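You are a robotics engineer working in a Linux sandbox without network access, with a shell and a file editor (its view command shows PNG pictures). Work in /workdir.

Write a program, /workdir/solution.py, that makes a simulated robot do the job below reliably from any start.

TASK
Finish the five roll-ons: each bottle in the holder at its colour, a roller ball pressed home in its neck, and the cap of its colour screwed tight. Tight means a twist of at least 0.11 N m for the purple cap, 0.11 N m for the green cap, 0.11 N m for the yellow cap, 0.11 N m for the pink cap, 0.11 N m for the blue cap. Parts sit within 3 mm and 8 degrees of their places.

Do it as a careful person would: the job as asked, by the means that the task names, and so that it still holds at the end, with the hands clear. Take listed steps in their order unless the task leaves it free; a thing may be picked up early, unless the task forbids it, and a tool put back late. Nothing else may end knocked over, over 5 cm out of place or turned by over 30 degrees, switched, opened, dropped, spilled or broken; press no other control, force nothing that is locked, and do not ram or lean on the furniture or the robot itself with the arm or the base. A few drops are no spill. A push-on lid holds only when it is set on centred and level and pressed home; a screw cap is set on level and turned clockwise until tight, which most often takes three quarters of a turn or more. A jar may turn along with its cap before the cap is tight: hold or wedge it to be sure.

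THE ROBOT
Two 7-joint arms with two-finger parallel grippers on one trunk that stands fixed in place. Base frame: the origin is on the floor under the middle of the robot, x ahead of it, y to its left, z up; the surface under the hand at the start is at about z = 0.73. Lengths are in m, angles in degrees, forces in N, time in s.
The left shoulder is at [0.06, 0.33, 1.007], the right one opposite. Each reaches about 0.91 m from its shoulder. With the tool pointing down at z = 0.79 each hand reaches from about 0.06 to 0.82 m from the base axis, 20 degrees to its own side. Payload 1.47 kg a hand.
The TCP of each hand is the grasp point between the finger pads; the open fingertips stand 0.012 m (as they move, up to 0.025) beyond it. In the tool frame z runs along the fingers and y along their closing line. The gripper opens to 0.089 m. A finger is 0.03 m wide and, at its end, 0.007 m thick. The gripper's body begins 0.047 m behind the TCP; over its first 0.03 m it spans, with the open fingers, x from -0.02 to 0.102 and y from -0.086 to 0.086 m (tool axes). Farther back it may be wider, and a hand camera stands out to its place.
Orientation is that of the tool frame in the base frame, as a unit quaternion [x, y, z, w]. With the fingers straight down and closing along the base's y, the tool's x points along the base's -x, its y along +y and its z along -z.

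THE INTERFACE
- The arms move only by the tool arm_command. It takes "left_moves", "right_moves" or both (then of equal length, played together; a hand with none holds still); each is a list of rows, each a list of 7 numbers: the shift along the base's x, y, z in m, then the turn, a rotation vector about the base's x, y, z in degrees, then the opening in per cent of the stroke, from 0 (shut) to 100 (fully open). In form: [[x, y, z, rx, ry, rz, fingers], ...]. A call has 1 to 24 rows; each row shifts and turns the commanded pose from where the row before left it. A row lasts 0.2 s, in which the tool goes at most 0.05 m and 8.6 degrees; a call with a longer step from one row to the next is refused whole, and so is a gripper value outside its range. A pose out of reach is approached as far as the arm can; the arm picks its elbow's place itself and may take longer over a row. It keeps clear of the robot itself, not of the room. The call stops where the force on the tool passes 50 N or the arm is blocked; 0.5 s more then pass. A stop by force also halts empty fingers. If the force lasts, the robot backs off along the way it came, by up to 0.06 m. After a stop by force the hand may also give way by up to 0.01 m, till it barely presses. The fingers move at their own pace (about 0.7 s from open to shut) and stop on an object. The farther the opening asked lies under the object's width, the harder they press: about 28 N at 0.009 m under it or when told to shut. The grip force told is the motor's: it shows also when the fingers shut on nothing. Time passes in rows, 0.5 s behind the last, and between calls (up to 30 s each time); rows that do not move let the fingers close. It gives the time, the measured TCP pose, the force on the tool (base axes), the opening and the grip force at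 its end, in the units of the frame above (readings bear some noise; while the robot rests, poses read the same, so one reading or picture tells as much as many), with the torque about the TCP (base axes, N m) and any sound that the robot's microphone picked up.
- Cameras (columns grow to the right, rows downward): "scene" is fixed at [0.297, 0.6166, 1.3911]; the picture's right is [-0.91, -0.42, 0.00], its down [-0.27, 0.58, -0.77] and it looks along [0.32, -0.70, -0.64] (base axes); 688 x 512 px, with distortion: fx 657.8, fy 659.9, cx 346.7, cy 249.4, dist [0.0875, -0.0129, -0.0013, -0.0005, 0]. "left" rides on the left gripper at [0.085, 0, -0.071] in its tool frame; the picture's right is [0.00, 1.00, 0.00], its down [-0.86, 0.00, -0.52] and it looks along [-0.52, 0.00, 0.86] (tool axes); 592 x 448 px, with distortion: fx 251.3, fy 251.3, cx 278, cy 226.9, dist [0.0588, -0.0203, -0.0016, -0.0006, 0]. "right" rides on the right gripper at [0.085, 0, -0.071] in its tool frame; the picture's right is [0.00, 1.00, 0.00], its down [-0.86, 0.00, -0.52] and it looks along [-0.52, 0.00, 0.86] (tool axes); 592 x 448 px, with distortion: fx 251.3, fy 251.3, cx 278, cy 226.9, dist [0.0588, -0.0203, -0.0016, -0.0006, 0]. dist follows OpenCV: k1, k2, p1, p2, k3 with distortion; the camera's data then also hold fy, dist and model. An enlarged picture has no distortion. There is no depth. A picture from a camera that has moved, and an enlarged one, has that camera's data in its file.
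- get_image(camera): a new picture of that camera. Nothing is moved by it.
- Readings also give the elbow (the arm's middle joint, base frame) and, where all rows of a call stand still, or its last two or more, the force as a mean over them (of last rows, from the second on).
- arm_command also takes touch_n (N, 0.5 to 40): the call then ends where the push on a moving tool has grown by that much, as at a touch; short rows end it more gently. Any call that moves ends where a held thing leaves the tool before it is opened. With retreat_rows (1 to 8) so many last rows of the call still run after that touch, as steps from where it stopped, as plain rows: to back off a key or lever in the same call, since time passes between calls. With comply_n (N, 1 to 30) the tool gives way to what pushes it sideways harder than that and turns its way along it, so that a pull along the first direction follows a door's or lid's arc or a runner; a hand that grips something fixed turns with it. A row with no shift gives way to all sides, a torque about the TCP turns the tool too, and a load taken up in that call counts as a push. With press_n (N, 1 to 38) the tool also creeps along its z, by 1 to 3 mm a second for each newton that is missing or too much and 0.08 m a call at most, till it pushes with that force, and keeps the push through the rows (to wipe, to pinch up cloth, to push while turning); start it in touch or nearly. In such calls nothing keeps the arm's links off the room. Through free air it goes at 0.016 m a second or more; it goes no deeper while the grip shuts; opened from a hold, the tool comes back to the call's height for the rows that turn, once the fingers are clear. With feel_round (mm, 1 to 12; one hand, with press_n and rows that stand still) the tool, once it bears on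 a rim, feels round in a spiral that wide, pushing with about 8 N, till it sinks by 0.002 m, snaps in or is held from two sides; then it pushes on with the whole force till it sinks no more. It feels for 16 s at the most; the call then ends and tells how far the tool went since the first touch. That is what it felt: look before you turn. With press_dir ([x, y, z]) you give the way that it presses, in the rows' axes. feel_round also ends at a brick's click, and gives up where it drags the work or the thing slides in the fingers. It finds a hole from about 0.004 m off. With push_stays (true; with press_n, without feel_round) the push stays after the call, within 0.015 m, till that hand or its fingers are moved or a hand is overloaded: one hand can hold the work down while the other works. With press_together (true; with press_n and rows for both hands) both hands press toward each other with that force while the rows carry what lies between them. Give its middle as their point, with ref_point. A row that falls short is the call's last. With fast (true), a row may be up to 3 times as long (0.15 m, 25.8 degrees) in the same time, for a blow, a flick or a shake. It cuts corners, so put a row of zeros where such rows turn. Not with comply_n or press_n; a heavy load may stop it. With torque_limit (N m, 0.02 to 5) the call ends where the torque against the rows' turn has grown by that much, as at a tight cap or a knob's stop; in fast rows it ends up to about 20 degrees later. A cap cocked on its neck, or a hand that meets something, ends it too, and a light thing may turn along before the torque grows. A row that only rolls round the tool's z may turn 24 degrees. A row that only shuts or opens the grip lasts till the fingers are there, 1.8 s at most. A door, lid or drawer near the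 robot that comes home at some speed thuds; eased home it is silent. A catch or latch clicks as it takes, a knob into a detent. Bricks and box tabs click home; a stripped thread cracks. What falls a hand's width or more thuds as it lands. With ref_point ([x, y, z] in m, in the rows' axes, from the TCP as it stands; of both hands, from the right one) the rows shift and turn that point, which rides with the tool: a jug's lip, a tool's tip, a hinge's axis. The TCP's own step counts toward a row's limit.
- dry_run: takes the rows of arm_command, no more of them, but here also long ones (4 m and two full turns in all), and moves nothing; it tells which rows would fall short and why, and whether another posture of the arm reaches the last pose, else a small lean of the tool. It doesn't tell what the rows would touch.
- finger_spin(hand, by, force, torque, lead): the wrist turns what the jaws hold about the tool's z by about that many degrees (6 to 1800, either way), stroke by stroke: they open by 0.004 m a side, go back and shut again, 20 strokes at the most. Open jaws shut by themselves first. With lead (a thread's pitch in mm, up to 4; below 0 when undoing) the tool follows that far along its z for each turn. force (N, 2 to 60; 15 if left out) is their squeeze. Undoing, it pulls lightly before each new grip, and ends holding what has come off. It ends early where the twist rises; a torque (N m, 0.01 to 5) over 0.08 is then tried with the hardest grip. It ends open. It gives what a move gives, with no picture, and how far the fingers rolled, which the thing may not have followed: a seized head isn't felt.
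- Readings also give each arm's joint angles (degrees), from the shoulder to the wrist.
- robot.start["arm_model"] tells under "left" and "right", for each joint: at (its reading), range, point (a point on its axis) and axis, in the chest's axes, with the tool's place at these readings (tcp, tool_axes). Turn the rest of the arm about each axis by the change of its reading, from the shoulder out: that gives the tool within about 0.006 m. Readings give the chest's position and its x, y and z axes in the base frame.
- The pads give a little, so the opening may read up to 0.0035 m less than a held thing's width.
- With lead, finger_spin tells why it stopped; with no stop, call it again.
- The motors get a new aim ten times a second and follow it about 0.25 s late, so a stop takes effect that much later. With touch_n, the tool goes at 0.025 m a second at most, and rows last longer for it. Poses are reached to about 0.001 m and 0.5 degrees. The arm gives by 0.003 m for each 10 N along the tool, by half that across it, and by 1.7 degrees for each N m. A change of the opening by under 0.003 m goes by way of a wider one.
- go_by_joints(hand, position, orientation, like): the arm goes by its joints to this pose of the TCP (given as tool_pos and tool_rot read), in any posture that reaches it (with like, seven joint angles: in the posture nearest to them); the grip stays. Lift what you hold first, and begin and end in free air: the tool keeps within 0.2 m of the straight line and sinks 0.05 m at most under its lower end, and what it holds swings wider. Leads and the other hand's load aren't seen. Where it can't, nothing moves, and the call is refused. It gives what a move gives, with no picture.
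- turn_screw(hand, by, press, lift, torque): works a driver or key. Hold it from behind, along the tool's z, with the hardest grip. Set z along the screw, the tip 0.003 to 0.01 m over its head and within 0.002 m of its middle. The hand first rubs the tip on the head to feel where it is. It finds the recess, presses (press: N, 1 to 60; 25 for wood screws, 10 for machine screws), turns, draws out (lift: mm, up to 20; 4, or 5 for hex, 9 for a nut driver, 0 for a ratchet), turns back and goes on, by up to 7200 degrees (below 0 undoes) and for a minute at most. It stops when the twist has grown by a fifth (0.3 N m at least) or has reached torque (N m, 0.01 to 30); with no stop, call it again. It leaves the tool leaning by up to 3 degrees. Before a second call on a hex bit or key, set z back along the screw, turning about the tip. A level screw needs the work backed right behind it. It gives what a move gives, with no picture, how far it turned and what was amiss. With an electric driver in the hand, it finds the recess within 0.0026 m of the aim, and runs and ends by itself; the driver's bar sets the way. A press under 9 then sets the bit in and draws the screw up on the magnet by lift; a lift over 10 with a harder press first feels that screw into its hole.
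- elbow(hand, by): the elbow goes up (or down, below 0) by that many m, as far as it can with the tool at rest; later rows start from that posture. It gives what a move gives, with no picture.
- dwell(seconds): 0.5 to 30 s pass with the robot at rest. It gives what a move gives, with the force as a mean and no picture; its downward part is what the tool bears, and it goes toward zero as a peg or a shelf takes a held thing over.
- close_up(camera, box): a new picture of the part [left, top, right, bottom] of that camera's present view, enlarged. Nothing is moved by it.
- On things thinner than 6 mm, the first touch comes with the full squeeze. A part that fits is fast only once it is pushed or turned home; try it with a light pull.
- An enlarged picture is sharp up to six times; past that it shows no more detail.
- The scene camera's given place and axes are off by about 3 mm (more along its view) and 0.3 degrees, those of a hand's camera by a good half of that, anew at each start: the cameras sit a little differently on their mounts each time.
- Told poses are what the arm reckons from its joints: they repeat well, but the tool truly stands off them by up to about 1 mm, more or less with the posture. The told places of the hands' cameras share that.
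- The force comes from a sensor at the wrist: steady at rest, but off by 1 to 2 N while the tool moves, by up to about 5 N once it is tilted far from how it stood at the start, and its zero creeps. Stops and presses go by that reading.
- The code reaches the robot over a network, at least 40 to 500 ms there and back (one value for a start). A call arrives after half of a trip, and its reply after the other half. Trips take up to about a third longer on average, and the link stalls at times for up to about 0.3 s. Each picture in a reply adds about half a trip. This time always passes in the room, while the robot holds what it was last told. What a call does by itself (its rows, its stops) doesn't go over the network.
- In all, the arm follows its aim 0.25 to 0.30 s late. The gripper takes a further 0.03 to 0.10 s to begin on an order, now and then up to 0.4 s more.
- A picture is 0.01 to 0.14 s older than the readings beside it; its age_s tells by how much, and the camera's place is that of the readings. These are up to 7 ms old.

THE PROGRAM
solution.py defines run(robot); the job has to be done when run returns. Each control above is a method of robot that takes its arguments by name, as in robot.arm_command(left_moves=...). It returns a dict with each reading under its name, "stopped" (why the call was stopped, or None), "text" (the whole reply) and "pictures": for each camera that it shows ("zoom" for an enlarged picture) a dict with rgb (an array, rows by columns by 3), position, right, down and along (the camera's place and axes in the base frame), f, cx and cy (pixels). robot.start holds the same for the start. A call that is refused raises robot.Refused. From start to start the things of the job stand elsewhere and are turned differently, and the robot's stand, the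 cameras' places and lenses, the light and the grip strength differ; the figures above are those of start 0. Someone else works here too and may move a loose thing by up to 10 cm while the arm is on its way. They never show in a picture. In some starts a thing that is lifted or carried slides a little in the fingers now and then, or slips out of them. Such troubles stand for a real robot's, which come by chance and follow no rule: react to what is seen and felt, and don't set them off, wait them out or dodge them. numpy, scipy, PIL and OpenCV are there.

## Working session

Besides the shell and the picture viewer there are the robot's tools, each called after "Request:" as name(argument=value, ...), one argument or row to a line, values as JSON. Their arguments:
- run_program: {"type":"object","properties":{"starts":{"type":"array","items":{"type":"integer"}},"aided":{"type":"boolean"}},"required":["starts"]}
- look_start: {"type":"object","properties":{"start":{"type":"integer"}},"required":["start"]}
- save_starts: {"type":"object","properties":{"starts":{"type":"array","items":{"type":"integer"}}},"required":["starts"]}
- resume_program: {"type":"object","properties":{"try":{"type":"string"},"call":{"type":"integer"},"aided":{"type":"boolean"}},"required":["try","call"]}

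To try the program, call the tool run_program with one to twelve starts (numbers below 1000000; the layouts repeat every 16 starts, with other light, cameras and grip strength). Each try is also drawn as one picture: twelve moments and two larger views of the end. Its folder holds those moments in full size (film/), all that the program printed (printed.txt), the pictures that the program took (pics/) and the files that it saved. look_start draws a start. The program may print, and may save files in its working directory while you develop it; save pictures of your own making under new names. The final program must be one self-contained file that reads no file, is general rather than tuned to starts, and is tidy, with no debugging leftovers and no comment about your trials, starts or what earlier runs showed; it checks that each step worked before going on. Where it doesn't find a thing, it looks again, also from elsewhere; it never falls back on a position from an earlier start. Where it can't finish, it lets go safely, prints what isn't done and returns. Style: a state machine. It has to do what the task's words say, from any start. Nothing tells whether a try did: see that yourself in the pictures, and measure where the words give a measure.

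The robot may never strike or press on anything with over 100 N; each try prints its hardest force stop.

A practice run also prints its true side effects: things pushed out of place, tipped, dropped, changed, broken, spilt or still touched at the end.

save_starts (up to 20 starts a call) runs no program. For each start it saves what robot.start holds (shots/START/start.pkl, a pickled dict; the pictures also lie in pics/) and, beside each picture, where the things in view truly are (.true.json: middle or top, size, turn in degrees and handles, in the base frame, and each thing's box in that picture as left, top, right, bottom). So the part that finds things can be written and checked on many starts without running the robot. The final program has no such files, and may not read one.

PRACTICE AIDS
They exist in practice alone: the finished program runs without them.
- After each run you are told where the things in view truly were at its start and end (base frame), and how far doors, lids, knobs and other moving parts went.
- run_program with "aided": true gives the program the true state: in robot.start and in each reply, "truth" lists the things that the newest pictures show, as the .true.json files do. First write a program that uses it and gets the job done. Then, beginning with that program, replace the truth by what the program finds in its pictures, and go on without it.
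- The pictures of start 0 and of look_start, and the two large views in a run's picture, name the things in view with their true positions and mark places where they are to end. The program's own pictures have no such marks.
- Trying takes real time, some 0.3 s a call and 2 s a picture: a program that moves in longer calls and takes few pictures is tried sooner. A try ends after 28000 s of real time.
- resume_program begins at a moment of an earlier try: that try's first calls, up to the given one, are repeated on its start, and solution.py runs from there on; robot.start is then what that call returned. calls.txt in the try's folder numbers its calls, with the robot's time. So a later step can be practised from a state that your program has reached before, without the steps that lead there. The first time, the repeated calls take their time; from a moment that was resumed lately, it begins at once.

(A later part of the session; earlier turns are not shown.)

```bash
cd /workdir && ls && ls dev runs tmp && wc -l dev/s*.py && cat dev/build.sh
```

```text
base.py
dev
mont.py
pics
runs
shots
solution.py
start0
tmp
dev:
build.sh
cases.py
data.py
devlog.py
ed.py
s1_shapes.py
s2_view.py
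s3_fit.py
s4_find.py
s5_plan.py
s6_scene.py
s7_arm.py
s8_job.py
sol.py
tape.py

runs:
002_start10
003_start0
004_start0
005_start0
006_start0
007_start0
008_start0
008_start1
008_start10
008_start11
008_start4
008_start6
009_start0
009_start2
009_start6
010_start2
011_start0
011_start1
011_start2
011_start3
011_start4
011_start5
011_start6
011_start7

tmp:
a.png
a1.py
a2.py
a3.py
a4.py
a5.py
a6.py
a7.py
a8.py
a9.py
b.png
b1.py
c.png
colstat.py
d9.pkl
h.png
h1.py
h2.py
h3.py
h4.py
hand.py
j.py
meas.py
mk.py
o1.txt
o2.txt
o3.txt
p1.py
p2.py
sc0.png
sc1.png
sc2.png
sc3.png
show.py
sol_011.py
t1.py
t10.py
t2.py
t3.py
t4.py
t5.py
t6.py
t7.py
t8.py
t9.py
   216 dev/s1_shapes.py
   134 dev/s2_view.py
   163 dev/s3_fit.py
   193 dev/s4_find.py
   214 dev/s5_plan.py
   210 dev/s6_scene.py
   147 dev/s7_arm.py
   426 dev/s8_job.py
  1703 dev/sol.py
  3406 total
#!/bin/bash
cd /workdir/dev && cat s[0-9]_*.py > sol.py
if [ "$1" = dev ]; then cat sol.py devlog.py > ../solution.py; fi
if [ "$1" = final ]; then cp sol.py ../solution.py; fi
```

```bash
cd /workdir && cat dev/s1_shapes.py dev/s2_view.py dev/s3_fit.py
```

```text
"""Finishes five roll-ons: bottles into the holder, roller balls pressed home, caps screwed tight.

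The hand cameras find everything by fitting known shapes to the outlines in their pictures.
A state machine (class Job) then works through the parts: it looks at each one again just
before taking it, looks at it in the fingers before setting it down, and checks the result.
Lengths are in m, angles in degrees, forces in N; places are in the robot's base frame.
"""
import copy
import itertools
import re
from collections import Counter
from dataclasses import dataclass
from functools import cache, cached_property

import cv2
import numpy as np
from scipy import ndimage
from scipy.spatial.transform import Rotation

# ---------------------------------------------------------------------------- shapes

TABLE = 0.73
UP = np.array([0.0, 0.0, 1.0])
HANDS = ("left", "right")
SIDE = {"left": 1, "right": -1}
KINDS = ("bottle", "ball", "cap")  # in the order in which they go together
COLOURS = ("purple", "green", "yellow", "pink", "blue")

HOLDER_SIZE = (0.304, 0.0795, 0.032)
POCKET_PITCH = 0.058
POCKET_FLOOR = 0.012
PATCH_SIZE = (0.036, 0.015)  # the colour mark beside each pocket
PATCH_Y = -0.028
RACK_SIZE = (0.218, 0.043, 0.016)
RACK_PITCH = 0.042

LENGTH = {"bottle": 0.072, "ball": 0.026, "cap": 0.035}
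WIDTH = {"bottle": 0.030, "ball": 0.015, "cap": 0.026}  # where the fingers hold it
BALL_STEM = 0.009
LABEL = ((-0.01226, 0.01226), (0.0218, 0.054))  # on each of a bottle's sides


class Trouble(Exception):
    """A step did not work."""


class OutOfReach(Trouble):
    """An arm did not get to the pose asked for."""


def turn(axis, degrees):
    c, s = np.cos(np.radians(degrees)), np.sin(np.radians(degrees))
    return np.array({"y": [[c, 0, s], [0, 1, 0], [-s, 0, c]], "z": [[c, -s, 0], [s, c, 0], [0, 0, 1]]}[axis])


def wrap(degrees, period=360):
    return (degrees + period / 2) % period - period / 2


def heading(vector):
    return float(np.degrees(np.arctan2(vector[1], vector[0])))


def gap(a, b):
    """Distance between two places as seen from above."""
    return float(np.hypot(a[0] - b[0], a[1] - b[1]))


def ramp(value, zero, one):
    return np.clip((value - zero) / (one - zero), 0, 1)


def box(xs, ys, zs):
    return np.array(list(itertools.product(xs, ys, zs)), float)


def block(size):
    return box((-size[0] / 2, size[0] / 2), (-size[1] / 2, size[1] / 2), (0, size[2]))


def lathe(*profile, corner=0.0, count=32):
    """Corners of a solid of (radius, height) rings; with a corner, of rounded squares."""
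    angle = (np.arange(count) + 0.5) * 2 * np.pi / count
    round_ = np.c_[np.cos(angle), np.sin(angle)]
    return np.vstack([np.c_[r * round_ + corner * np.sign(round_), np.full(count, z)]
                      for r, z in profile])


# Each shape is a list of convex pieces, with its origin under the middle of its base.
SHAPES = {
    "bottle": [lathe((0.0007, 0), (0.003, 0.0022), (0.003, 0.056), (0.0024, 0.0567), corner=0.0117),
               lathe((0.0105, 0.0567), (0.0105, 0.068), (0.0092, 0.072))],
    "ball": [lathe((0.0052, 0), (0.0062, 0.0012), (0.0062, 0.0092)),
             lathe((0.0088, 0.0092), (0.0088, 0.0102)),
             lathe((0.00755, 0.0102), (0.00755, 0.0202), (0.0039, 0.0245), (0.0015, 0.0258))],
    "cap": [lathe((0.0123, 0), (0.01295, 0.0006), (0.01295, 0.033), (0.0116, 0.035))],
    "holder": [block(HOLDER_SIZE)],
    "rack": [block(RACK_SIZE)],
}


class Thing:
    """A shape at a pose. Its own z runs from its base to its top.

    The holder's colour is the list of its marks, in the order of its pockets.
    """

    def __init__(self, kind, colour, p, R=np.eye(3), sunk=0.0):
        self.kind, self.colour = kind, colour
        self.p, self.R = np.array(p, float), R
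        self.sunk = sunk  # how much of its length is hidden in a hole
        self.score = 0.0  # how well its outline matched the pictures, 0 to 1

    def __str__(self):
        return f"{self.colour or 'roller'} {self.kind}"

    def at(self, p, R=None):
        return Thing(self.kind, self.colour, p, self.R if R is None else R, self.sunk)

    def world(self, local):
        return np.asarray(local) @ self.R.T + self.p

    def local(self, points):
        return (np.asarray(points) - self.p) @ self.R

    @property
    def pieces(self):
        return [self.world(piece) for piece in SHAPES[self.kind]]

    @property
    def middle(self):
        return self.world([0, 0, LENGTH.get(self.kind, 0) / 2])

    @property
    def axis(self):
        return self.R[:, 2]

    @property
    def yaw(self):
        return heading(self.axis if self.lying else self.R[:, 1]) - (0 if self.lying else 90)

    @property
    def upright(self):
        return self.axis[2] > 0.9

    @property
    def lying(self):
        return abs(self.axis[2]) < 0.5


def standing(kind, colour, xy, floor, yaw=0.0, sunk=0.0):
    return Thing(kind, colour, [xy[0], xy[1], floor], turn("z", yaw), sunk)


def resting(kind, colour, xy, floor, yaw, pitch):
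    """A part with its middle over xy, pitched from upright toward yaw, touching the floor."""
    thing = Thing(kind, colour, np.zeros(3), turn("z", yaw) @ turn("y", pitch))
    thing.p = np.r_[np.asarray(xy[:2]) - thing.middle[:2], floor - np.vstack(thing.pieces)[:, 2].min()]
    return thing


def pocket(holder, colour):
    """The middle of the floor of this colour's pocket."""
    return holder.world([(holder.colour.index(colour) - 2) * POCKET_PITCH, 0, POCKET_FLOOR])


def patch(index):
    """The corners of a pocket's colour mark, in the holder's own frame."""
    return block((*PATCH_SIZE, 0))[::2] + [(index - 2) * POCKET_PITCH, PATCH_Y, HOLDER_SIZE[2]]


# The hand, in the tool frame.
STROKE = 0.0888
CAMERA_AT = np.array([0.085, 0.0, -0.0705])
CAMERA_AXES = np.array([[0, 1, 0], [-0.856, 0, -0.517], [-0.517, 0, 0.856]])


def fingertip(opening):
    """How far the fingertips stand beyond the TCP: the fingers swing on links."""
    return float(np.interp(opening, (0, 0.015, 0.025, 0.04, 0.053, 0.0708, STROKE),
                           (0.0245, 0.0251, 0.0252, 0.024, 0.0224, 0.0186, 0.0124)))


def pad(half, corner, ys, tip):
    """A finger's end: a plate with two rounded corners."""
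    angle = np.radians(np.arange(0, 91, 22.5))
    rim = [(half, tip - 0.04), *zip(half - corner * (1 - np.cos(angle)), tip - corner * (1 - np.sin(angle)))]
    return np.vstack([box((-x, x), ys, (z,)) for x, z in rim])


def finger_pieces(opening):
    y, tip = opening / 2, fingertip(opening)
    link_y = np.interp(opening, (0, 0.018, 0.04, STROKE), (0.052, 0.060, 0.070, 0.086))
    link_z = np.interp(opening, (0, 0.018, 0.04, STROKE), (-0.040, -0.043, -0.049, -0.069))
    finger = [pad(0.016, 0.0042, (y, y + 0.007), tip),
              box((-0.008, 0.008), (y + 0.007, y + 0.014), (tip - 0.045, tip - 0.008)),
              box((-0.014, 0.014), (y, y + 0.018), (tip - 0.05, tip - 0.034)),
              np.vstack([box((-0.011, 0.011), (y + 0.004, y + 0.02), (tip - 0.04,)),
                         box((-0.011, 0.011), (link_y,), (link_z, link_z - 0.012)),
                         box((-0.011, 0.011), (0.012,), (-0.055,))])]
    return finger + [piece * (1, -1, 1) for piece in finger]


# Rubber and metal of the wide open fingers' ends, as they stand out in the hand camera's picture.
SHAPES["pads"] = [piece * (1, side, 1) for side in (1, -1) for piece in (
    pad(0.0146, 0.0028, (0.0445, 0.0465), 0.0110), pad(0.016, 0.0042, (0.0465, 0.0514), 0.0124))]

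BODY_PIECES = [
    np.vstack([box((-0.021, 0.027), (-0.051, 0.051), (-0.05,)),
               box((-0.037, 0.037), (-0.051, 0.051), (-0.155,))]),
    box((-0.056, -0.032), (-0.017, 0.017), (-0.122, -0.08)),
    np.vstack([box((0.094,), (-0.014, 0.014), (-0.064,)), box((0.108,), (-0.014, 0.014), (-0.087,)),
               box((0.072,), (-0.014, 0.014), (-0.077,)), box((0.035,), (-0.014, 0.014), (-0.125,)),
               box((0.087,), (-0.014, 0.014), (-0.102,))]),
    box((-0.04, 0.04), (-0.04, 0.04), (-0.155, -0.25)),
]


# ---------------------------------------------------------------------------- pictures

# Hues as (log red/green, log blue/green), taken relative to the table's colour.
HUES = {"purple": (0.47, 1.0), "green": (-0.85, -0.6), "yellow": (0.07, -1.2),
        "pink": (0.43, 0.41), "blue": (-0.52, 0.88)}


class View:
    """A picture without distortion, with its camera's pose and maps of what each pixel shows."""

    def __init__(self, picture, origin, table_rgb):
        self.origin = origin
        self.axes = np.array([picture[name] for name in ("right", "down", "along")], float)
        self.focal = np.array([picture["f"], picture.get("fy", picture["f"])], float)
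        self.centre = np.array([picture["cx"], picture["cy"]], float)
        self.rgb = np.asarray(picture["rgb"], np.float32)
        self.clear = np.ones(self.rgb.shape[:2], np.float32)  # 0 where the hand is in the way
        if "dist" in picture:
            matrix = np.eye(3)
            matrix[[0, 1], [0, 1]], matrix[:2, 2] = self.focal, self.centre
            self.rgb, self.clear = (cv2.undistort(image, matrix, np.array(picture["dist"], float))
                                    for image in (self.rgb, self.clear))
            self.clear = np.floor(self.clear + 1e-3)
        self.table_rgb = table_rgb
        self.maps = {}

    def depth(self, points):
        return (points - self.origin) @ self.axes[2]

    def project(self, points):
        seen = (points - self.origin) @ self.axes.T
        return seen[..., :2] / np.maximum(seen[..., 2:], 0.005) * self.focal + self.centre

    def scale(self, point):
        """Pixels to the metre at that point."""
        return self.focal[0] / max(self.depth(point), 0.02)

    @staticmethod
    def read(image, pixels):
        flat = np.asarray(pixels, np.float32).reshape(-1, 2)
        rows = np.pad(flat, ((0, -len(flat) % 1024), (0, 0))).reshape(-1, 1024, 2)
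        if not len(flat):
            return np.zeros(pixels.shape[:-1] + image.shape[2:], np.float32)
        values = cv2.remap(image, rows, None, cv2.INTER_LINEAR).reshape(-1, *image.shape[2:])
        return values[:len(flat)].reshape(pixels.shape[:-1] + image.shape[2:])

    def shows(self, point):
        return self.read(self.clear, self.project(np.asarray(point))) > 0.9

    def cover(self, pieces, margin=0):
        """Mask of the pixels that these convex pieces cover."""
        mask = np.zeros(self.clear.shape, np.uint8)
        for piece in pieces:
            if self.depth(piece).max() > 0.01:
                corners = np.clip(self.project(piece), -8000, 8000).round().astype(np.int32)
                cv2.fillConvexPoly(mask, cv2.convexHull(corners), 1)
        if margin > 0:
            mask = cv2.distanceTransform(1 - mask, cv2.DIST_L2, 3) <= margin
        return mask > 0

    def hide(self, pieces, margin):
        self.clear = self.clear * ~self.cover(pieces, margin)

    def without(self, things):
        """This view with these things masked out."""
        view = copy.copy(self)
        view.hide([piece for thing in things for piece in thing.pieces], self.focal[0] * 0.008)
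        return view

    @cached_property
    def tones(self):
        """Per pixel: log red/green, log blue/green and log brightness, relative to the table.

        The table's hue is taken from nearby, as sunlight and lamps tint it unevenly.
        """
        logs = np.log((cv2.GaussianBlur(self.rgb, (0, 0), 0.8) + 3) / (self.table_rgb + 3))
        logs = logs.astype(np.float32)
        red, blue, light = logs[..., 0] - logs[..., 1], logs[..., 2] - logs[..., 1], logs.mean(2)
        bare = (self.bare_table(red, blue, light) * self.clear).astype(np.float32)
        small = cv2.resize(np.dstack([red * bare, blue * bare, bare]), None, fx=1 / 8, fy=1 / 8,
                           interpolation=cv2.INTER_AREA)
        small = cv2.GaussianBlur(small, (0, 0), self.focal[0] / 120)
        tint = cv2.resize(small[..., :2] / (small[..., 2:] + 0.02), red.shape[::-1])
        return red - tint[..., 0], blue - tint[..., 1], light

    @staticmethod
    def bare_table(red, blue, light):
        pale, warm = 0.83 * blue - 0.55 * red, 0.83 * red + 0.55 * blue
        return (ramp(pale, 0.10, 0.06) * ramp(pale, -0.17, -0.11) * ramp(abs(warm), 0.08, 0.045)
                * ramp(light, -1.4, -1.1))

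    @cached_property
    def contrast(self):
        """The picture with its hues stressed, for finding edges to a part of a pixel."""
        red, green, blue = cv2.split(cv2.GaussianBlur(self.rgb / self.table_rgb, (0, 0), 1.0))
        return np.dstack([2 * (red - green), 2 * (blue - green), green]).astype(np.float32)

    def map(self, name):
        """How much each pixel looks like a colour, a kind of thing or the bare table, 0 to 1."""
        if name not in self.maps:
            self.maps[name] = self.classify(name).astype(np.float32)
        return self.maps[name]

    def classify(self, name):
        red, blue, light = self.tones
        pale, warm = 0.83 * blue - 0.55 * red, 0.83 * red + 0.55 * blue
        if name in HUES:
            hue = np.array(HUES[name]) / np.dot(HUES[name], HUES[name])
            along, across = red * hue[0] + blue * hue[1], blue * hue[0] - red * hue[1]
            like = ramp(along, 0.3, 0.6) * ramp(abs(across) / np.maximum(along, 0.3), 0.36, 0.2)
            rosy = ramp(red - 0.68 * blue, -0.03, 0.03)
            return like * {"pink": rosy, "purple": 1 - rosy}.get(name, 1)
        if name == "colour":
            return np.max([self.map(colour) for colour in COLOURS], axis=0)
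        if name == "white":
            return ramp(pale, 0.02, 0.12) * ramp(abs(warm), 0.14, 0.07) * ramp(light, -1.3, -0.9)
        if name == "table":
            return self.bare_table(red, blue, light)
        if name == "brown":
            return ramp(warm, 0.025, 0.08) * ramp(light, 0.3, 0.0) * (1 - self.map("colour"))
        if name == "black":
            return ramp(light - 3 * np.clip(pale, 0, 0.15), -0.75, -1.1)
        if name == "glass":
            return np.maximum(self.map("brown") * ramp(light, -0.4, -0.8), ramp(light, -1.1, -1.5))
        return np.maximum(self.map("glass"), self.map(name.split()[0]))  # "<colour> bottle"


def table_colour(views):
    """The colour of the table, which fills most of the survey pictures."""
    spots = box(np.linspace(0.32, 0.76, 23), np.linspace(-0.4, 0.4, 41), (TABLE,))
    return np.median(np.vstack([view.read(view.rgb, view.project(spots[view.shows(spots)]))
                                for view in views]), axis=0)


# ---------------------------------------------------------------------------- fitting shapes

def outline(pieces, thing, view, count):
    """Points on the outline of these pieces: in the base frame, and their normals in the picture."""
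    hulls = []
    for piece in map(thing.world, pieces):
        pixels = view.project(piece)
        order = cv2.convexHull(pixels.astype(np.float32), returnPoints=False).ravel()
        side = np.roll(pixels[order], -1, axis=0) - pixels[order]
        length = np.hypot(*side.T) + 1e-9
        hulls.append((piece[order], pixels[order], length, side[:, ::-1] * (1, -1) / length[:, None]))
    spacing = max(hull[2].sum() for hull in hulls) / count
    points, normals = [], []
    for hull in hulls:
        corners, _, length, normal = hull
        ends = np.cumsum(length)
        along = np.arange(min(spacing, ends[-1]) / 2, ends[-1], spacing)
        index = np.searchsorted(ends, along)
        share = ((along - ends[index]) / length[index] + 1)[:, None]
        spots = corners[index] * (1 - share) + np.roll(corners, -1, axis=0)[index] * share
        pixels, outside = view.project(spots), np.ones(len(spots), bool)
        for other in hulls:
            if other is not hull:
                outside &= (pixels @ other[3].T - (other[1] * other[3]).sum(1)).max(1) > 0
        points.append(spots[outside])
        normals.append(normal[index][outside])
    return np.vstack(points), np.vstack(normals)


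def features(thing, view):
    """What outlines the thing shows in this view: (pieces, the map they stand out in, samples)."""
    if thing.kind == "holder":
        return [(SHAPES["holder"], "white", 100)] + [
            ([patch(index)], colour, 30) for index, colour in enumerate(thing.colour)]
    if thing.kind == "pads":
        return [(SHAPES["pads"][:2], "black", 150), (SHAPES["pads"][2:], "black", 150)]
    pieces = [np.maximum(piece, (-1, -1, thing.sunk)) for piece in SHAPES[thing.kind]]
    if thing.kind != "bottle":
        return [(pieces, {"ball": "white", "rack": "brown"}.get(thing.kind, thing.colour), 70)]
    found = [(pieces, thing.colour + " bottle", 80)]
    eye = thing.local(view.origin) - (0, 0, np.mean(LABEL[1]))
    for quarter in range(4):
        face = turn("z", 90 * quarter)
        if eye @ face[:, 0] - WIDTH["bottle"] / 2 > 0.25 * np.linalg.norm(eye):
            found.append(([box((WIDTH["bottle"] / 2,), *LABEL) @ face.T], thing.colour, 30))
    return found


def trace(thing, view, reach):
    """Yields each visible outline, with pixels along lines across it out to reach either side."""
    if view.depth(thing.middle) < 0.03:
        return
    for pieces, name, count in features(thing, view):
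        points, normals = outline(pieces, thing, view, count)
        step = np.maximum(reach * view.focal[0] / np.maximum(view.depth(points), 0.03), 3) / 8
        lines = (view.project(points)[:, None]
                 + normals[:, None] * (step[:, None] * np.arange(-10, 11))[..., None])
        seen = view.read(view.clear, lines[:, (6, 10, 14)]).min(1) > 0.9
        if thing.kind == "holder":  # its shaded sides do not stand out from the table
            seen &= thing.local(points)[:, 2] > HOLDER_SIZE[2] - 1e-4
        if seen.any():
            yield name, points[seen], normals[seen], step[seen], lines[seen]


def traces(sights, reach):
    return ((view, found) for thing, views in sights for view in views for found in trace(thing, view, reach))


def find_edges(view, name, lines, sharp):
    """Where along each line the edge lies, in steps from its middle, and how sure that is."""
    likeness, clear = view.read(view.map(name), lines), view.read(view.clear, lines)
    drop = (likeness[:, :-4] + likeness[:, 1:-3] - likeness[:, 3:-1] - likeness[:, 4:]) / 2
    drop = np.maximum(drop, 0) * np.minimum(clear[:, :-4], clear[:, 4:])
    sure, offsets = drop.max(1), np.arange(-8, 9)
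    if sharp:
        colours = view.read(view.contrast, lines)
        sure = ramp(likeness[:, :7].mean(1) - likeness[:, -7:].mean(1), 0.05, 0.5) * clear.min(1)
        drop = np.linalg.norm(colours[:, 3:-1] - colours[:, 1:-3], axis=2)
    peak = (drop * np.exp(-offsets ** 2 / 128)).argmax(1)
    top = np.take_along_axis(drop, peak[:, None], 1)
    crest = np.maximum(drop - 0.6 * top, 0) * (abs(np.arange(17) - peak[:, None]) <= 4)
    return (crest @ offsets) / (crest.sum(1) + 1e-9), sure


def slide(direction, spread):
    return np.r_[direction, 0, 0, 0] * spread


def pivot(axis, spread):
    return np.r_[0, 0, 0, axis] * np.radians(spread)


def fit_together(sights, freedoms, reaches, sharp=False):
    """Moves things as one body till their outlines lie on the edges in the pictures.

    Sights are pairs of a thing and its views; the first thing is given back, as it was moved.
    A freedom is a slide or a pivot, as long as the body may plausibly be off that way.
    """
    freedoms = np.array(freedoms)
    amounts = np.zeros(len(freedoms))
    for reach in reaches:
        centre, rows, misses, weights = sights[0][0].middle, [], [], []
        for view, (name, points, normals, step, lines) in traces(sights, reach):
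            offset, sure = find_edges(view, name, lines, sharp)
            moves = freedoms[:, None, :3] + np.cross(freedoms[:, None, 3:], points - centre)
            pixels = (view.project(points + 1e-3 * moves) - lines[:, 10]) * 1e3
            rows.append((pixels * normals).sum(2).T / step[:, None])
            misses.append(offset)
            weights.append(sure)
        if not rows:
            break
        rows, misses, weights = np.vstack(rows), np.concatenate(misses), np.concatenate(weights)
        change = np.zeros(len(freedoms))
        for tolerance in (8, 4, 2.5, 2):
            trusted = rows.T * (weights / (1 + ((misses - rows @ change) / tolerance) ** 2) ** 2 / 16)
            change = np.linalg.solve(trusted @ rows + np.eye(len(freedoms)), trusted @ misses - amounts)
        amounts += change
        twist = change @ freedoms
        spin = Rotation.from_rotvec(twist[3:]).as_matrix()
        sights = [(thing.at(centre + twist[:3] + spin @ (thing.p - centre), spin @ thing.R), views)
                  for thing, views in sights]
    thing = copy.copy(sights[0][0])
    thing.score = match(sights)
    return thing


def fit(thing, views, freedoms, reaches, sharp=False):
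    return fit_together([(thing, views)], freedoms, reaches, sharp)


def match(sights, reach=0.002):
    """How well the things' outlines agree with the pictures, 0 to 1. For the holder, colours alone count."""
    total = count = 0.0
    for view, (name, *_, lines) in traces(sights, reach):
        if name in COLOURS or sights[0][0].kind != "holder":
            likeness = view.read(view.map(name), lines[:, (3, 5, 15, 17)])
            total += (likeness[:, :2].mean(1) - likeness[:, 2:].mean(1)).sum()
            count += len(lines)
    return total / max(count, 40)


def best_fit(guesses):
    return max(guesses, key=lambda guess: guess.score)


def on_floor(thing):
    """The freedoms of a thing that rests on a level surface."""
    level = [slide((1, 0, 0), 0.02), slide((0, 1, 0), 0.02)]
    round_ = thing.kind in ("ball", "cap") and not thing.lying
    return level if round_ else level + [pivot(UP, 30)]


def camera_error(view, p, R):
    """How far the hand camera sits from its nominal place, told by the open fingers in a picture."""
    pads = Thing("pads", None, p, R)
    view.hide([pads.world(box((-0.015,), (-0.2, 0.2), (-0.06, -0.012)))], 0)
    freedoms = [slide(axis, 0.003) for axis in R.T]
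    guesses = [fit(pads.at(p + R @ (shift, 0, -shift)), [view], freedoms, (0.005, 0.003, 0.002, 0.0015))
               for shift in (-0.003, 0, 0.003)]
    pads = fit(best_fit(guesses), [view], freedoms, (0.001, 0.001), sharp=True)
    return (p - pads.p) @ R, pads.score
```

```bash
cd /workdir && cat dev/s4_find.py dev/s5_plan.py
```

```text
# ---------------------------------------------------------------------------- finding things

CELL = 0.002
GRID_X, GRID_Y = np.arange(0.2, 1.0, CELL), np.arange(-0.6, 0.66, CELL)
GRID = np.dstack(np.meshgrid(GRID_X, GRID_Y, indexing="ij"))
NEAR_EDGE = 0.26  # nothing is looked for closer to the robot than this
BOARD_SLOPE = 2.0
LYING_PITCH = {"bottle": 90, "ball": 97, "cap": 90}
HOLES = {"holder": ("bottle", POCKET_PITCH), "rack": ("ball", RACK_PITCH)}
SUNK = {"bottle": 0.020, "ball": BALL_STEM, "cap": 0.0}  # how deep a part stands in its hole
GOOD_MATCH = {"bottle": 0.33, "ball": 0.45, "cap": 0.5, "holder": 0.5, "rack": 0.3}


def cell(points):
    index = np.round((np.asarray(points)[..., :2] - (GRID_X[0], GRID_Y[0])) / CELL).astype(int)
    return np.clip(index[..., 0], 0, len(GRID_X) - 1), np.clip(index[..., 1], 0, len(GRID_Y) - 1)


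def heights(things):
    """For each cell of the grid, the height of the table or of the highest of these things."""
    result = np.full(GRID.shape[:2], TABLE, np.float32)
    for piece in sorted((p for thing in things for p in thing.pieces), key=lambda p: p[:, 2].max()):
        corners = ((piece[:, 1::-1] - (GRID_Y[0], GRID_X[0])) / CELL * 16).round().astype(np.int32)
        cv2.fillConvexPoly(result, cv2.convexHull(corners), float(piece[:, 2].max()), shift=4)
    return result


def votes(views, name, level):
    """For each cell, how much the pictures agree that it holds this class at that height."""
    points = np.dstack([GRID, np.broadcast_to(level, GRID.shape[:2])]).astype(np.float32)
    total, weight = np.zeros(GRID.shape[:2], np.float32), 1e-3
    for view in views:
        pixels = view.project(points)
        seen = view.read(view.clear, pixels) / np.maximum(view.depth(points), 0.05)
        total, weight = total + seen * view.read(view.map(name), pixels), weight + seen
    return (total / weight).astype(np.float32)


def blur(image, radius):
    return cv2.GaussianBlur(image, (0, 0), radius / CELL)


def peaks(image, count, least):
    found = np.argwhere((image >= cv2.dilate(image, np.ones((11, 11)))) & (image > least))
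    found = found[np.argsort(-image[tuple(found.T)])][:count]
    return [GRID[i, j] for i, j in found]


def best_placement(terms):
    """The place and yaw at which a pattern of (map, offset) terms sums highest."""
    best = (-np.inf, None, None)
    for yaw in range(0, 360, 3):
        total = 0
        for image, offset in terms:
            steps = np.round(turn("z", yaw)[:2, :2] @ offset / (2 * CELL)).astype(int)
            total = total + np.roll(image[::2, ::2], -steps, (0, 1))
        if total.max() > best[0]:
            best = (total.max(), GRID[::2, ::2][np.unravel_index(total.argmax(), total.shape)], yaw)
    return best[1:]


def holder_guesses(views, known):
    """Rough poses of the holder. Its marks are read when it is first seen."""
    top = TABLE + HOLDER_SIZE[2]
    marks, body = blur(votes(views, "colour", top), 0.004), blur(votes(views, "white", top), 0.004)
    along = (np.arange(5) - 2) * POCKET_PITCH
    xy, yaw = best_placement([(marks, (x, PATCH_Y)) for x in along]
                             + [(0.5 * body, (x, -PATCH_Y)) for x in along]
                             + [(-0.5 * body, (x, y)) for x in along[::2] for y in (-0.05, 0.05)])
    if known:
        return [standing("holder", known.colour, *pose)
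                for pose in ((known.p, TABLE, known.yaw), (xy, TABLE, yaw), (xy, TABLE, yaw + 180))]
    holder = standing("holder", None, xy, TABLE, yaw)
    spots = cell(holder.world([patch(index).mean(0) for index in range(5)]))
    reading = np.array([blur(votes(views, colour, top), 0.004)[spots] for colour in COLOURS])
    order = max(itertools.permutations(range(5)), key=lambda order: reading[order, range(5)].sum())
    holder.colour = [COLOURS[index] for index in order]
    return [holder]


def find_rack(views):
    wood = blur(votes(views, "brown", TABLE + RACK_SIZE[2]), 0.004)
    along = (np.arange(6) - 2.5) * 0.04
    xy, yaw = best_placement([(wood, (x, y)) for x in along for y in (-0.01, 0.01)]
                             + [(-wood, (x, y)) for x in along for y in (-0.033, 0.033)]
                             + [(-2 * wood, (x, 0)) for x in (-0.122, 0.122)])
    rack = standing("rack", None, xy, TABLE, yaw)
    rack = fit(rack, views, on_floor(rack), (0.01, 0.006, 0.004))
    return rack if rack.score > GOOD_MATCH["rack"] else None


def likely_places(kind, colour, views, floor):
    """A map that is high where such a part may be, whichever way up."""
    if kind == "ball":
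        white = votes(views, "white", floor + 0.009)
        return blur(white, 0.004) - 1.5 * blur(white, 0.014)
    if kind == "cap":
        return blur(votes(views, colour, floor + 0.013), 0.006)
    label = blur(votes(views, colour, floor + 0.015) + votes(views, colour, floor + 0.025), 0.005)
    glass = blur(votes(views, "glass", floor + 0.008) + votes(views, "glass", floor + 0.05), 0.008)
    return np.sqrt(label * glass * blur(votes(views, colour + " bottle", floor + 0.015), 0.008)) / 2


def settle(kind, colour, xy, views, fixtures):
    """The pose, standing or lying, in which such a part near xy best explains the pictures."""
    level, sunk = float(heights(fixtures)[cell(xy)]), 0.0
    views = [view for view in views if view.shows(np.r_[xy, level + 0.01])]
    views = sorted(views, key=lambda view: -view.scale(np.r_[xy, level]))[:4]
    for fixture in fixtures:
        takes, pitch = HOLES[fixture.kind]
        holes = fixture.world(box((np.arange(5) - 2) * pitch, (0,), (0,)))
        if kind == takes and min(gap(hole, xy) for hole in holes) < 0.009:
            sunk = SUNK[kind]

    def best(guesses):
        return best_fit(fit(guess, views, on_floor(guess), (0.008, 0.005, 0.003)) for guess in guesses)

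    yaws = (0, 30, 60) if kind == "bottle" else (0,)
    thing = best(standing(kind, colour, xy, level - sunk, yaw, sunk) for yaw in yaws)
    lying = best(resting(kind, colour, xy, level, yaw, LYING_PITCH[kind]) for yaw in range(0, 360, 45))
    return lying if lying.score > thing.score + 0.02 else thing


def strangers(views, things):
    """Heights of whatever else stands about: the space that no picture shows to be empty."""
    empty = []
    for view in views:
        known = view.cover([piece for thing in things for piece in thing.pieces], 4)
        bare = (cv2.blur(view.map("table"), (3, 3)) > 0.6) | known
        bare = cv2.morphologyEx(bare.astype(np.uint8), cv2.MORPH_OPEN, np.ones((7, 7)))
        _, labels, stats, _ = cv2.connectedComponentsWithStats(bare, connectivity=4)
        empty.append((bare * (stats[labels, cv2.CC_STAT_AREA] > 600) * view.clear).astype(np.float32))
    coarse = GRID[::2, ::2]
    result, solid = np.full(coarse.shape[:2], TABLE, np.float32), coarse[..., 0] > NEAR_EDGE
    for z in TABLE + np.arange(0.004, 0.27, 0.008):
        points = np.c_[coarse[solid], np.full(solid.sum(), z)]
        seen = np.max([view.read(image, view.project(points)) for view, image in zip(views, empty)], axis=0)
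        solid[solid] = seen < 0.9
        result[solid] = z + 0.004
    result = cv2.resize(result, GRID.shape[1::-1], interpolation=cv2.INTER_NEAREST)

    # The instruction boards at the back lean away, which pictures from the front cannot show.
    tall = ((result > TABLE + 0.1) & (GRID[..., 0] > 0.7)).astype(np.uint8)
    board = np.maximum.accumulate(cv2.morphologyEx(tall, cv2.MORPH_OPEN, np.ones((9, 41))), axis=0)
    board = cv2.dilate(board, np.ones((5, 5))) > 0
    slope = TABLE + 0.01 + BOARD_SLOPE * CELL * np.cumsum(board, axis=0)
    return np.where(board, np.minimum(slope, TABLE + 0.27), result).astype(np.float32)


def bare(view, point, radius=0.003):
    """Whether the picture, as far as it shows that place, has nothing but table there."""
    spots = point + box(*[np.linspace(-radius, radius, 7)] * 2, (0,))
    table = view.read(view.map("table"), view.project(spots[view.shows(spots)]))
    return table.sum() >= 0.8 * len(table)


def shiny_top(ball, view):
    """Whether a close picture shows the mirroring steel ball on this white part."""
    centre = ball.world((0, 0, 0.022))
    spots = centre + box(*[np.linspace(-0.003, 0.003, 9)] * 2, (0,)) @ view.axes
    light = view.read(view.tones[2], view.project(spots))
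    return ball.lying or np.ptp(np.percentile(light, (5, 95))) > 0.3


def likeness(part, views):
    """How much the place of a seated part has that part's own look in the pictures, 0 to 1."""
    pixels = [np.zeros(1)]
    for view in views:
        pieces, name, _ = features(part, view)[-1]
        pieces = pieces[1:2] if part.kind == "ball" else pieces  # its flange, which hides the dark neck
        pixels.append(view.map(name)[view.cover(map(part.world, pieces)) & (view.clear > 0.9)])
    return np.concatenate(pixels).mean()


def find_parts(views, wanted, fixtures, seated, not_balls):
    """Looks for the wanted (kind, colour) parts all over the table."""
    floor = heights(fixtures)
    taken = cv2.dilate((heights(seated) > TABLE).astype(np.uint8), np.ones((7, 7))) > 0
    zone = (GRID[..., 0] > NEAR_EDGE) & (GRID[..., 0] < 0.93) & ~taken
    parts = []
    for kind, colour in dict.fromkeys(wanted):
        count = wanted.count((kind, colour))
        spots = peaks(likely_places(kind, colour, views, floor) * zone, 2 * count + 2, 0.1)
        guesses = [settle(kind, colour, xy, views, fixtures) for xy in spots]
        for guess in sorted(guesses, key=lambda guess: -guess.score):
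            others = [part.middle for part in parts if part.kind == kind]
            others += not_balls if kind == "ball" else []
            if count and guess.score > GOOD_MATCH[kind] and all(gap(guess.middle, p) > 0.012 for p in others):
                parts.append(guess)
                count -= 1
    return parts


# ---------------------------------------------------------------------------- planning

UPPER_ARM, FOREARM, WRIST_BACK, WRIST_OFFSET = 0.2977, 0.3511, 0.2468, 0.076
SHOULDER = {hand: np.array([0.06, 0.33 * SIDE[hand], 1.007]) for hand in HANDS}
CRUISE = TABLE + 0.122  # the fingers and their load travel above this, clear of every part
TILTS = (0, 8, 16, 24, 31, 37)


@cache
def hand_corners(opening):
    return np.vstack(finger_pieces(opening) + BODY_PIECES)


@dataclass
class Pose:
    """A pose of the tool with its closing line level.

    At yaw 0 the hand camera faces ahead; the tilt leans the fingers toward the camera's side.
    """
    p: np.ndarray
    yaw: float
    tilt: float

    @cached_property
    def R(self):
        return turn("z", self.yaw) @ turn("y", -self.tilt) @ np.diag([1.0, -1.0, -1.0])

    def shifted(self, shift):
        return Pose(self.p + shift, self.yaw, self.tilt)

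    def near(self, other, distance, angle):
        return (np.linalg.norm(self.p - other.p) < distance and abs(wrap(self.yaw - other.yaw)) < angle
                and abs(self.tilt - other.tilt) < max(angle / 4, 1))

    def toward(self, other, share):
        return Pose(self.p + share * (other.p - self.p), self.yaw + share * (other.yaw - self.yaw),
                    self.tilt + share * (other.tilt - self.tilt))

    def steps(self, other, step, turn_step=8.2):
        """Poses on the straight way to the other one."""
        angle = np.hypot(other.yaw - self.yaw, other.tilt - self.tilt)
        count = int(max(np.linalg.norm(other.p - self.p) / step, angle / turn_step) + 1)
        return [self.toward(other, (index + 1) / count) for index in range(count)]

    def world(self, local):
        return local @ self.R.T + self.p

    def take(self, thing):
        """The thing in the tool frame."""
        return thing.at((thing.p - self.p) @ self.R, self.R.T @ thing.R)

    def hold(self, held):
        """The held thing in the base frame."""
        return held.at(self.world(held.p), self.R @ held.R)

    def cruising(self, opening, held=None):
        """This pose at the height for travelling."""
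        points = np.vstack([hand_corners(opening), *(held.pieces if held else [])])
        return self.shifted(UP * (CRUISE - self.world(points)[:, 2].min()))

    def unwound(self, hand):
        """This pose with the yaw that the wrist reaches without winding up."""
        ahead = heading(self.p - WRIST_BACK * self.R[:, 2] - SHOULDER[hand])
        return Pose(self.p, ahead + wrap(self.yaw - ahead), self.tilt)


def pinching(point, yaw, tilt, width):
    """The pose whose fingertips, shut to that width, end at that point."""
    pose = Pose(np.asarray(point, float), yaw, tilt)
    return pose.shifted(-pose.R[:, 2] * fingertip(width))


def strain(hand, pose):
    """A cost for how awkward the pose is for the arm; infinite where it is out of reach."""
    along = pose.R[:, 2]
    wrist = pose.p - WRIST_BACK * along - SHOULDER[hand]
    twist = abs(wrap(pose.yaw - heading(wrist)))
    aside = wrist - (wrist @ along) * along
    wrist = wrist - WRIST_OFFSET * aside / np.linalg.norm(aside)
    span = np.linalg.norm(wrist)
    if not 0.2 < span < 0.638 or twist > 125:
        return np.inf
    droop = np.degrees(np.arccos((FOREARM ** 2 + span ** 2 - UPPER_ARM ** 2) / (2 * FOREARM * span))
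                       - np.arcsin(wrist[2] / span))
    forearm, side, above = (turn("z", heading(wrist)) @ turn("y", droop)).T
    bend = np.degrees(np.arccos(along @ forearm))
    swivel = abs(heading((-along @ above, along @ side)))
    if bend < 14 or swivel > 110:
        return np.inf
    return (3 * ramp(span, 0.605, 0.638) ** 2 + 2 * ramp(bend, 30, 14) ** 2
            + (twist / 110) ** 2 + (swivel / 90) ** 2)


def scatter(pieces, spacing):
    """Points all through these convex pieces."""
    share = np.linspace(0, 1, 17)[:, None, None, None]
    points = np.vstack([(piece[:, None] * share + piece * (1 - share)).reshape(-1, 3) for piece in pieces])
    points = points[np.unique(np.round(points / spacing), axis=0, return_index=True)[1]]
    return np.vstack([points, *pieces])


@cache
def hand_points(*openings):
    """Points of the hand at these openings, and the room that each one is to be given."""
    fingers = [finger_pieces(opening) for opening in openings]
    ends = scatter([pieces[index] for pieces in fingers for index in (0, 1, 4, 5)], 0.005)
    links = scatter([pieces[index] for pieces in fingers for index in (2, 3, 6, 7)], 0.008)
    body = scatter(BODY_PIECES, 0.014)
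    margins = np.repeat((0.0005, 0.003, 0.008), (len(ends), len(links), len(body)))
    return np.vstack([ends, links, body]), margins


class Room:
    """The free room over the table: at each level, the distance to whatever is higher."""
    LEVELS = TABLE + np.r_[np.arange(0, 0.12, 0.002), np.arange(0.12, 0.29, 0.01)]

    def __init__(self, height):
        free = (cv2.distanceTransform((height < level + 2e-4).astype(np.uint8), cv2.DIST_L2, 5)
                for level in self.LEVELS)
        self.millimetres = np.array([(np.minimum(cells, 100) * CELL * 1000).astype(np.uint8) for cells in free])

    def clearance(self, pose, *openings):
        points, margins = hand_points(*openings)
        points = pose.world(points)
        level = np.searchsorted(self.LEVELS, points[:, 2] - margins) - 1
        if level.min() < 0:
            return -1.0
        return float((self.millimetres[(level, *cell(points))] / 1000 - CELL / 2 - margins).min())

    def cost(self, hand, pose, width, opening):
        """How hard it is to come straight down to this pose and to shut or open the fingers there."""
        clearance = self.clearance(pose, width, opening)
        if clearance <= 0:
            return np.inf
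        return max(strain(hand, pose), strain(hand, pose.cruising(opening))) + 4 * ramp(clearance, 0.012, 0) ** 2

    def easiest(self, hand, poses, width, *spares):
        """Cost, pose and opening of the best of these poses; each further spare opening costs more."""
        best = (np.inf, None, None)
        for least, pose in sorted(((strain(hand, pose), pose) for pose in poses), key=lambda pair: pair[0]):
            for extra, spare in enumerate(spares):
                if least + extra < best[0]:
                    opening = round(width + spare, 4)
                    cost = self.cost(hand, pose, width, opening) + extra
                    best = (cost, pose, opening) if cost < best[0] else best
        return best

    def free_spots(self):
        """Places on the table in front of the robot, the roomiest first."""
        middle = (abs(GRID[..., 0] - 0.5) < 0.14) & (abs(GRID[..., 1]) < 0.32)
        room = np.minimum(self.millimetres[0] / 1000, 0.14) * middle
        spots = []
        while len(spots) < 8 and room.max() > 0.035:
            spots.append(np.r_[GRID[np.unravel_index(room.argmax(), room.shape)], TABLE])
            room[np.hypot(*np.moveaxis(GRID - spots[-1][:2], 2, 0)) < 0.07] = 0
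        return spots


def finger_dip(tilt):
    """How far a tilted finger's corner hangs below the middle of its end."""
    return 0.0118 * abs(np.sin(np.radians(tilt))) + 0.0042 * (1 - np.cos(np.radians(tilt)))


# How far along a part, from its base, the fingertips end when it stands and when it is to be stood up.
GRIP_AT = {"bottle": 0.037, "ball": 0.0118, "cap": 0.014}
RIGHTING_AT = {"bottle": 0.034, "ball": 0.013, "cap": 0.016}
RIGHTING_TILT = {"bottle": 50, "ball": 59, "cap": 52}


def grip_yaws(part):
    return part.yaw + np.arange(0, 360, 90) if part.kind == "bottle" else np.arange(0, 360, 15)


def upright_grips(part, tilt):
    height = max(GRIP_AT[part.kind] + 0.003 * np.tan(np.radians(tilt)), part.sunk + finger_dip(tilt) + 0.002)
    if height > GRIP_AT[part.kind] + 0.005:
        return []
    return [pinching(part.world((0, 0, height)), yaw, tilt, WIDTH[part.kind]) for yaw in grip_yaws(part)]


def lying_grip(part, along, yaw, tilt):
    """The pose whose fingers' ends cross the lying part's axis that far from its base."""
    floor = np.vstack(part.pieces)[:, 2].min()
    point = part.world((0, 0, along))
    rise = max(floor + finger_dip(tilt) + 0.002, point[2] - 0.007) - point[2]
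    ahead = rise / np.tan(np.radians(tilt)) if abs(tilt) > 40 else 0
    return pinching(point + turn("z", yaw) @ (ahead, 0, rise), yaw, tilt, WIDTH[part.kind])


def moving_grips(part):
    """Grips that carry a lying part as it lies."""
    middle = 0.4 * LENGTH[part.kind] if part.kind == "bottle" else LENGTH[part.kind] / 2
    return [lying_grip(part, middle + shift, part.yaw + half, tilt)
            for shift in (0, -0.006, 0.006) for half in (0, 180) for tilt in (0, 12, -12, 24, -24)]


def righting_grip(part):
    """The slanting grip from which a lying part can be stood up."""
    return lying_grip(part, RIGHTING_AT[part.kind], part.yaw + 180, RIGHTING_TILT[part.kind])


def standing_tilt(held):
    """The tool's tilt at which the held part stands upright."""
    return float(np.degrees(np.arctan2(held.axis[0], -held.axis[2])))


def placing(held, place, yaw, tilt):
    """The pose that has the held part's lowest point level with the place, and the part over it."""
    pose = Pose(np.zeros(3), yaw, tilt)
    part = pose.hold(held)
    return pose.shifted(place - np.r_[(part.middle if part.lying else part.p)[:2],
                                      np.vstack(part.pieces)[:, 2].min() if part.lying else part.p[2]])
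```

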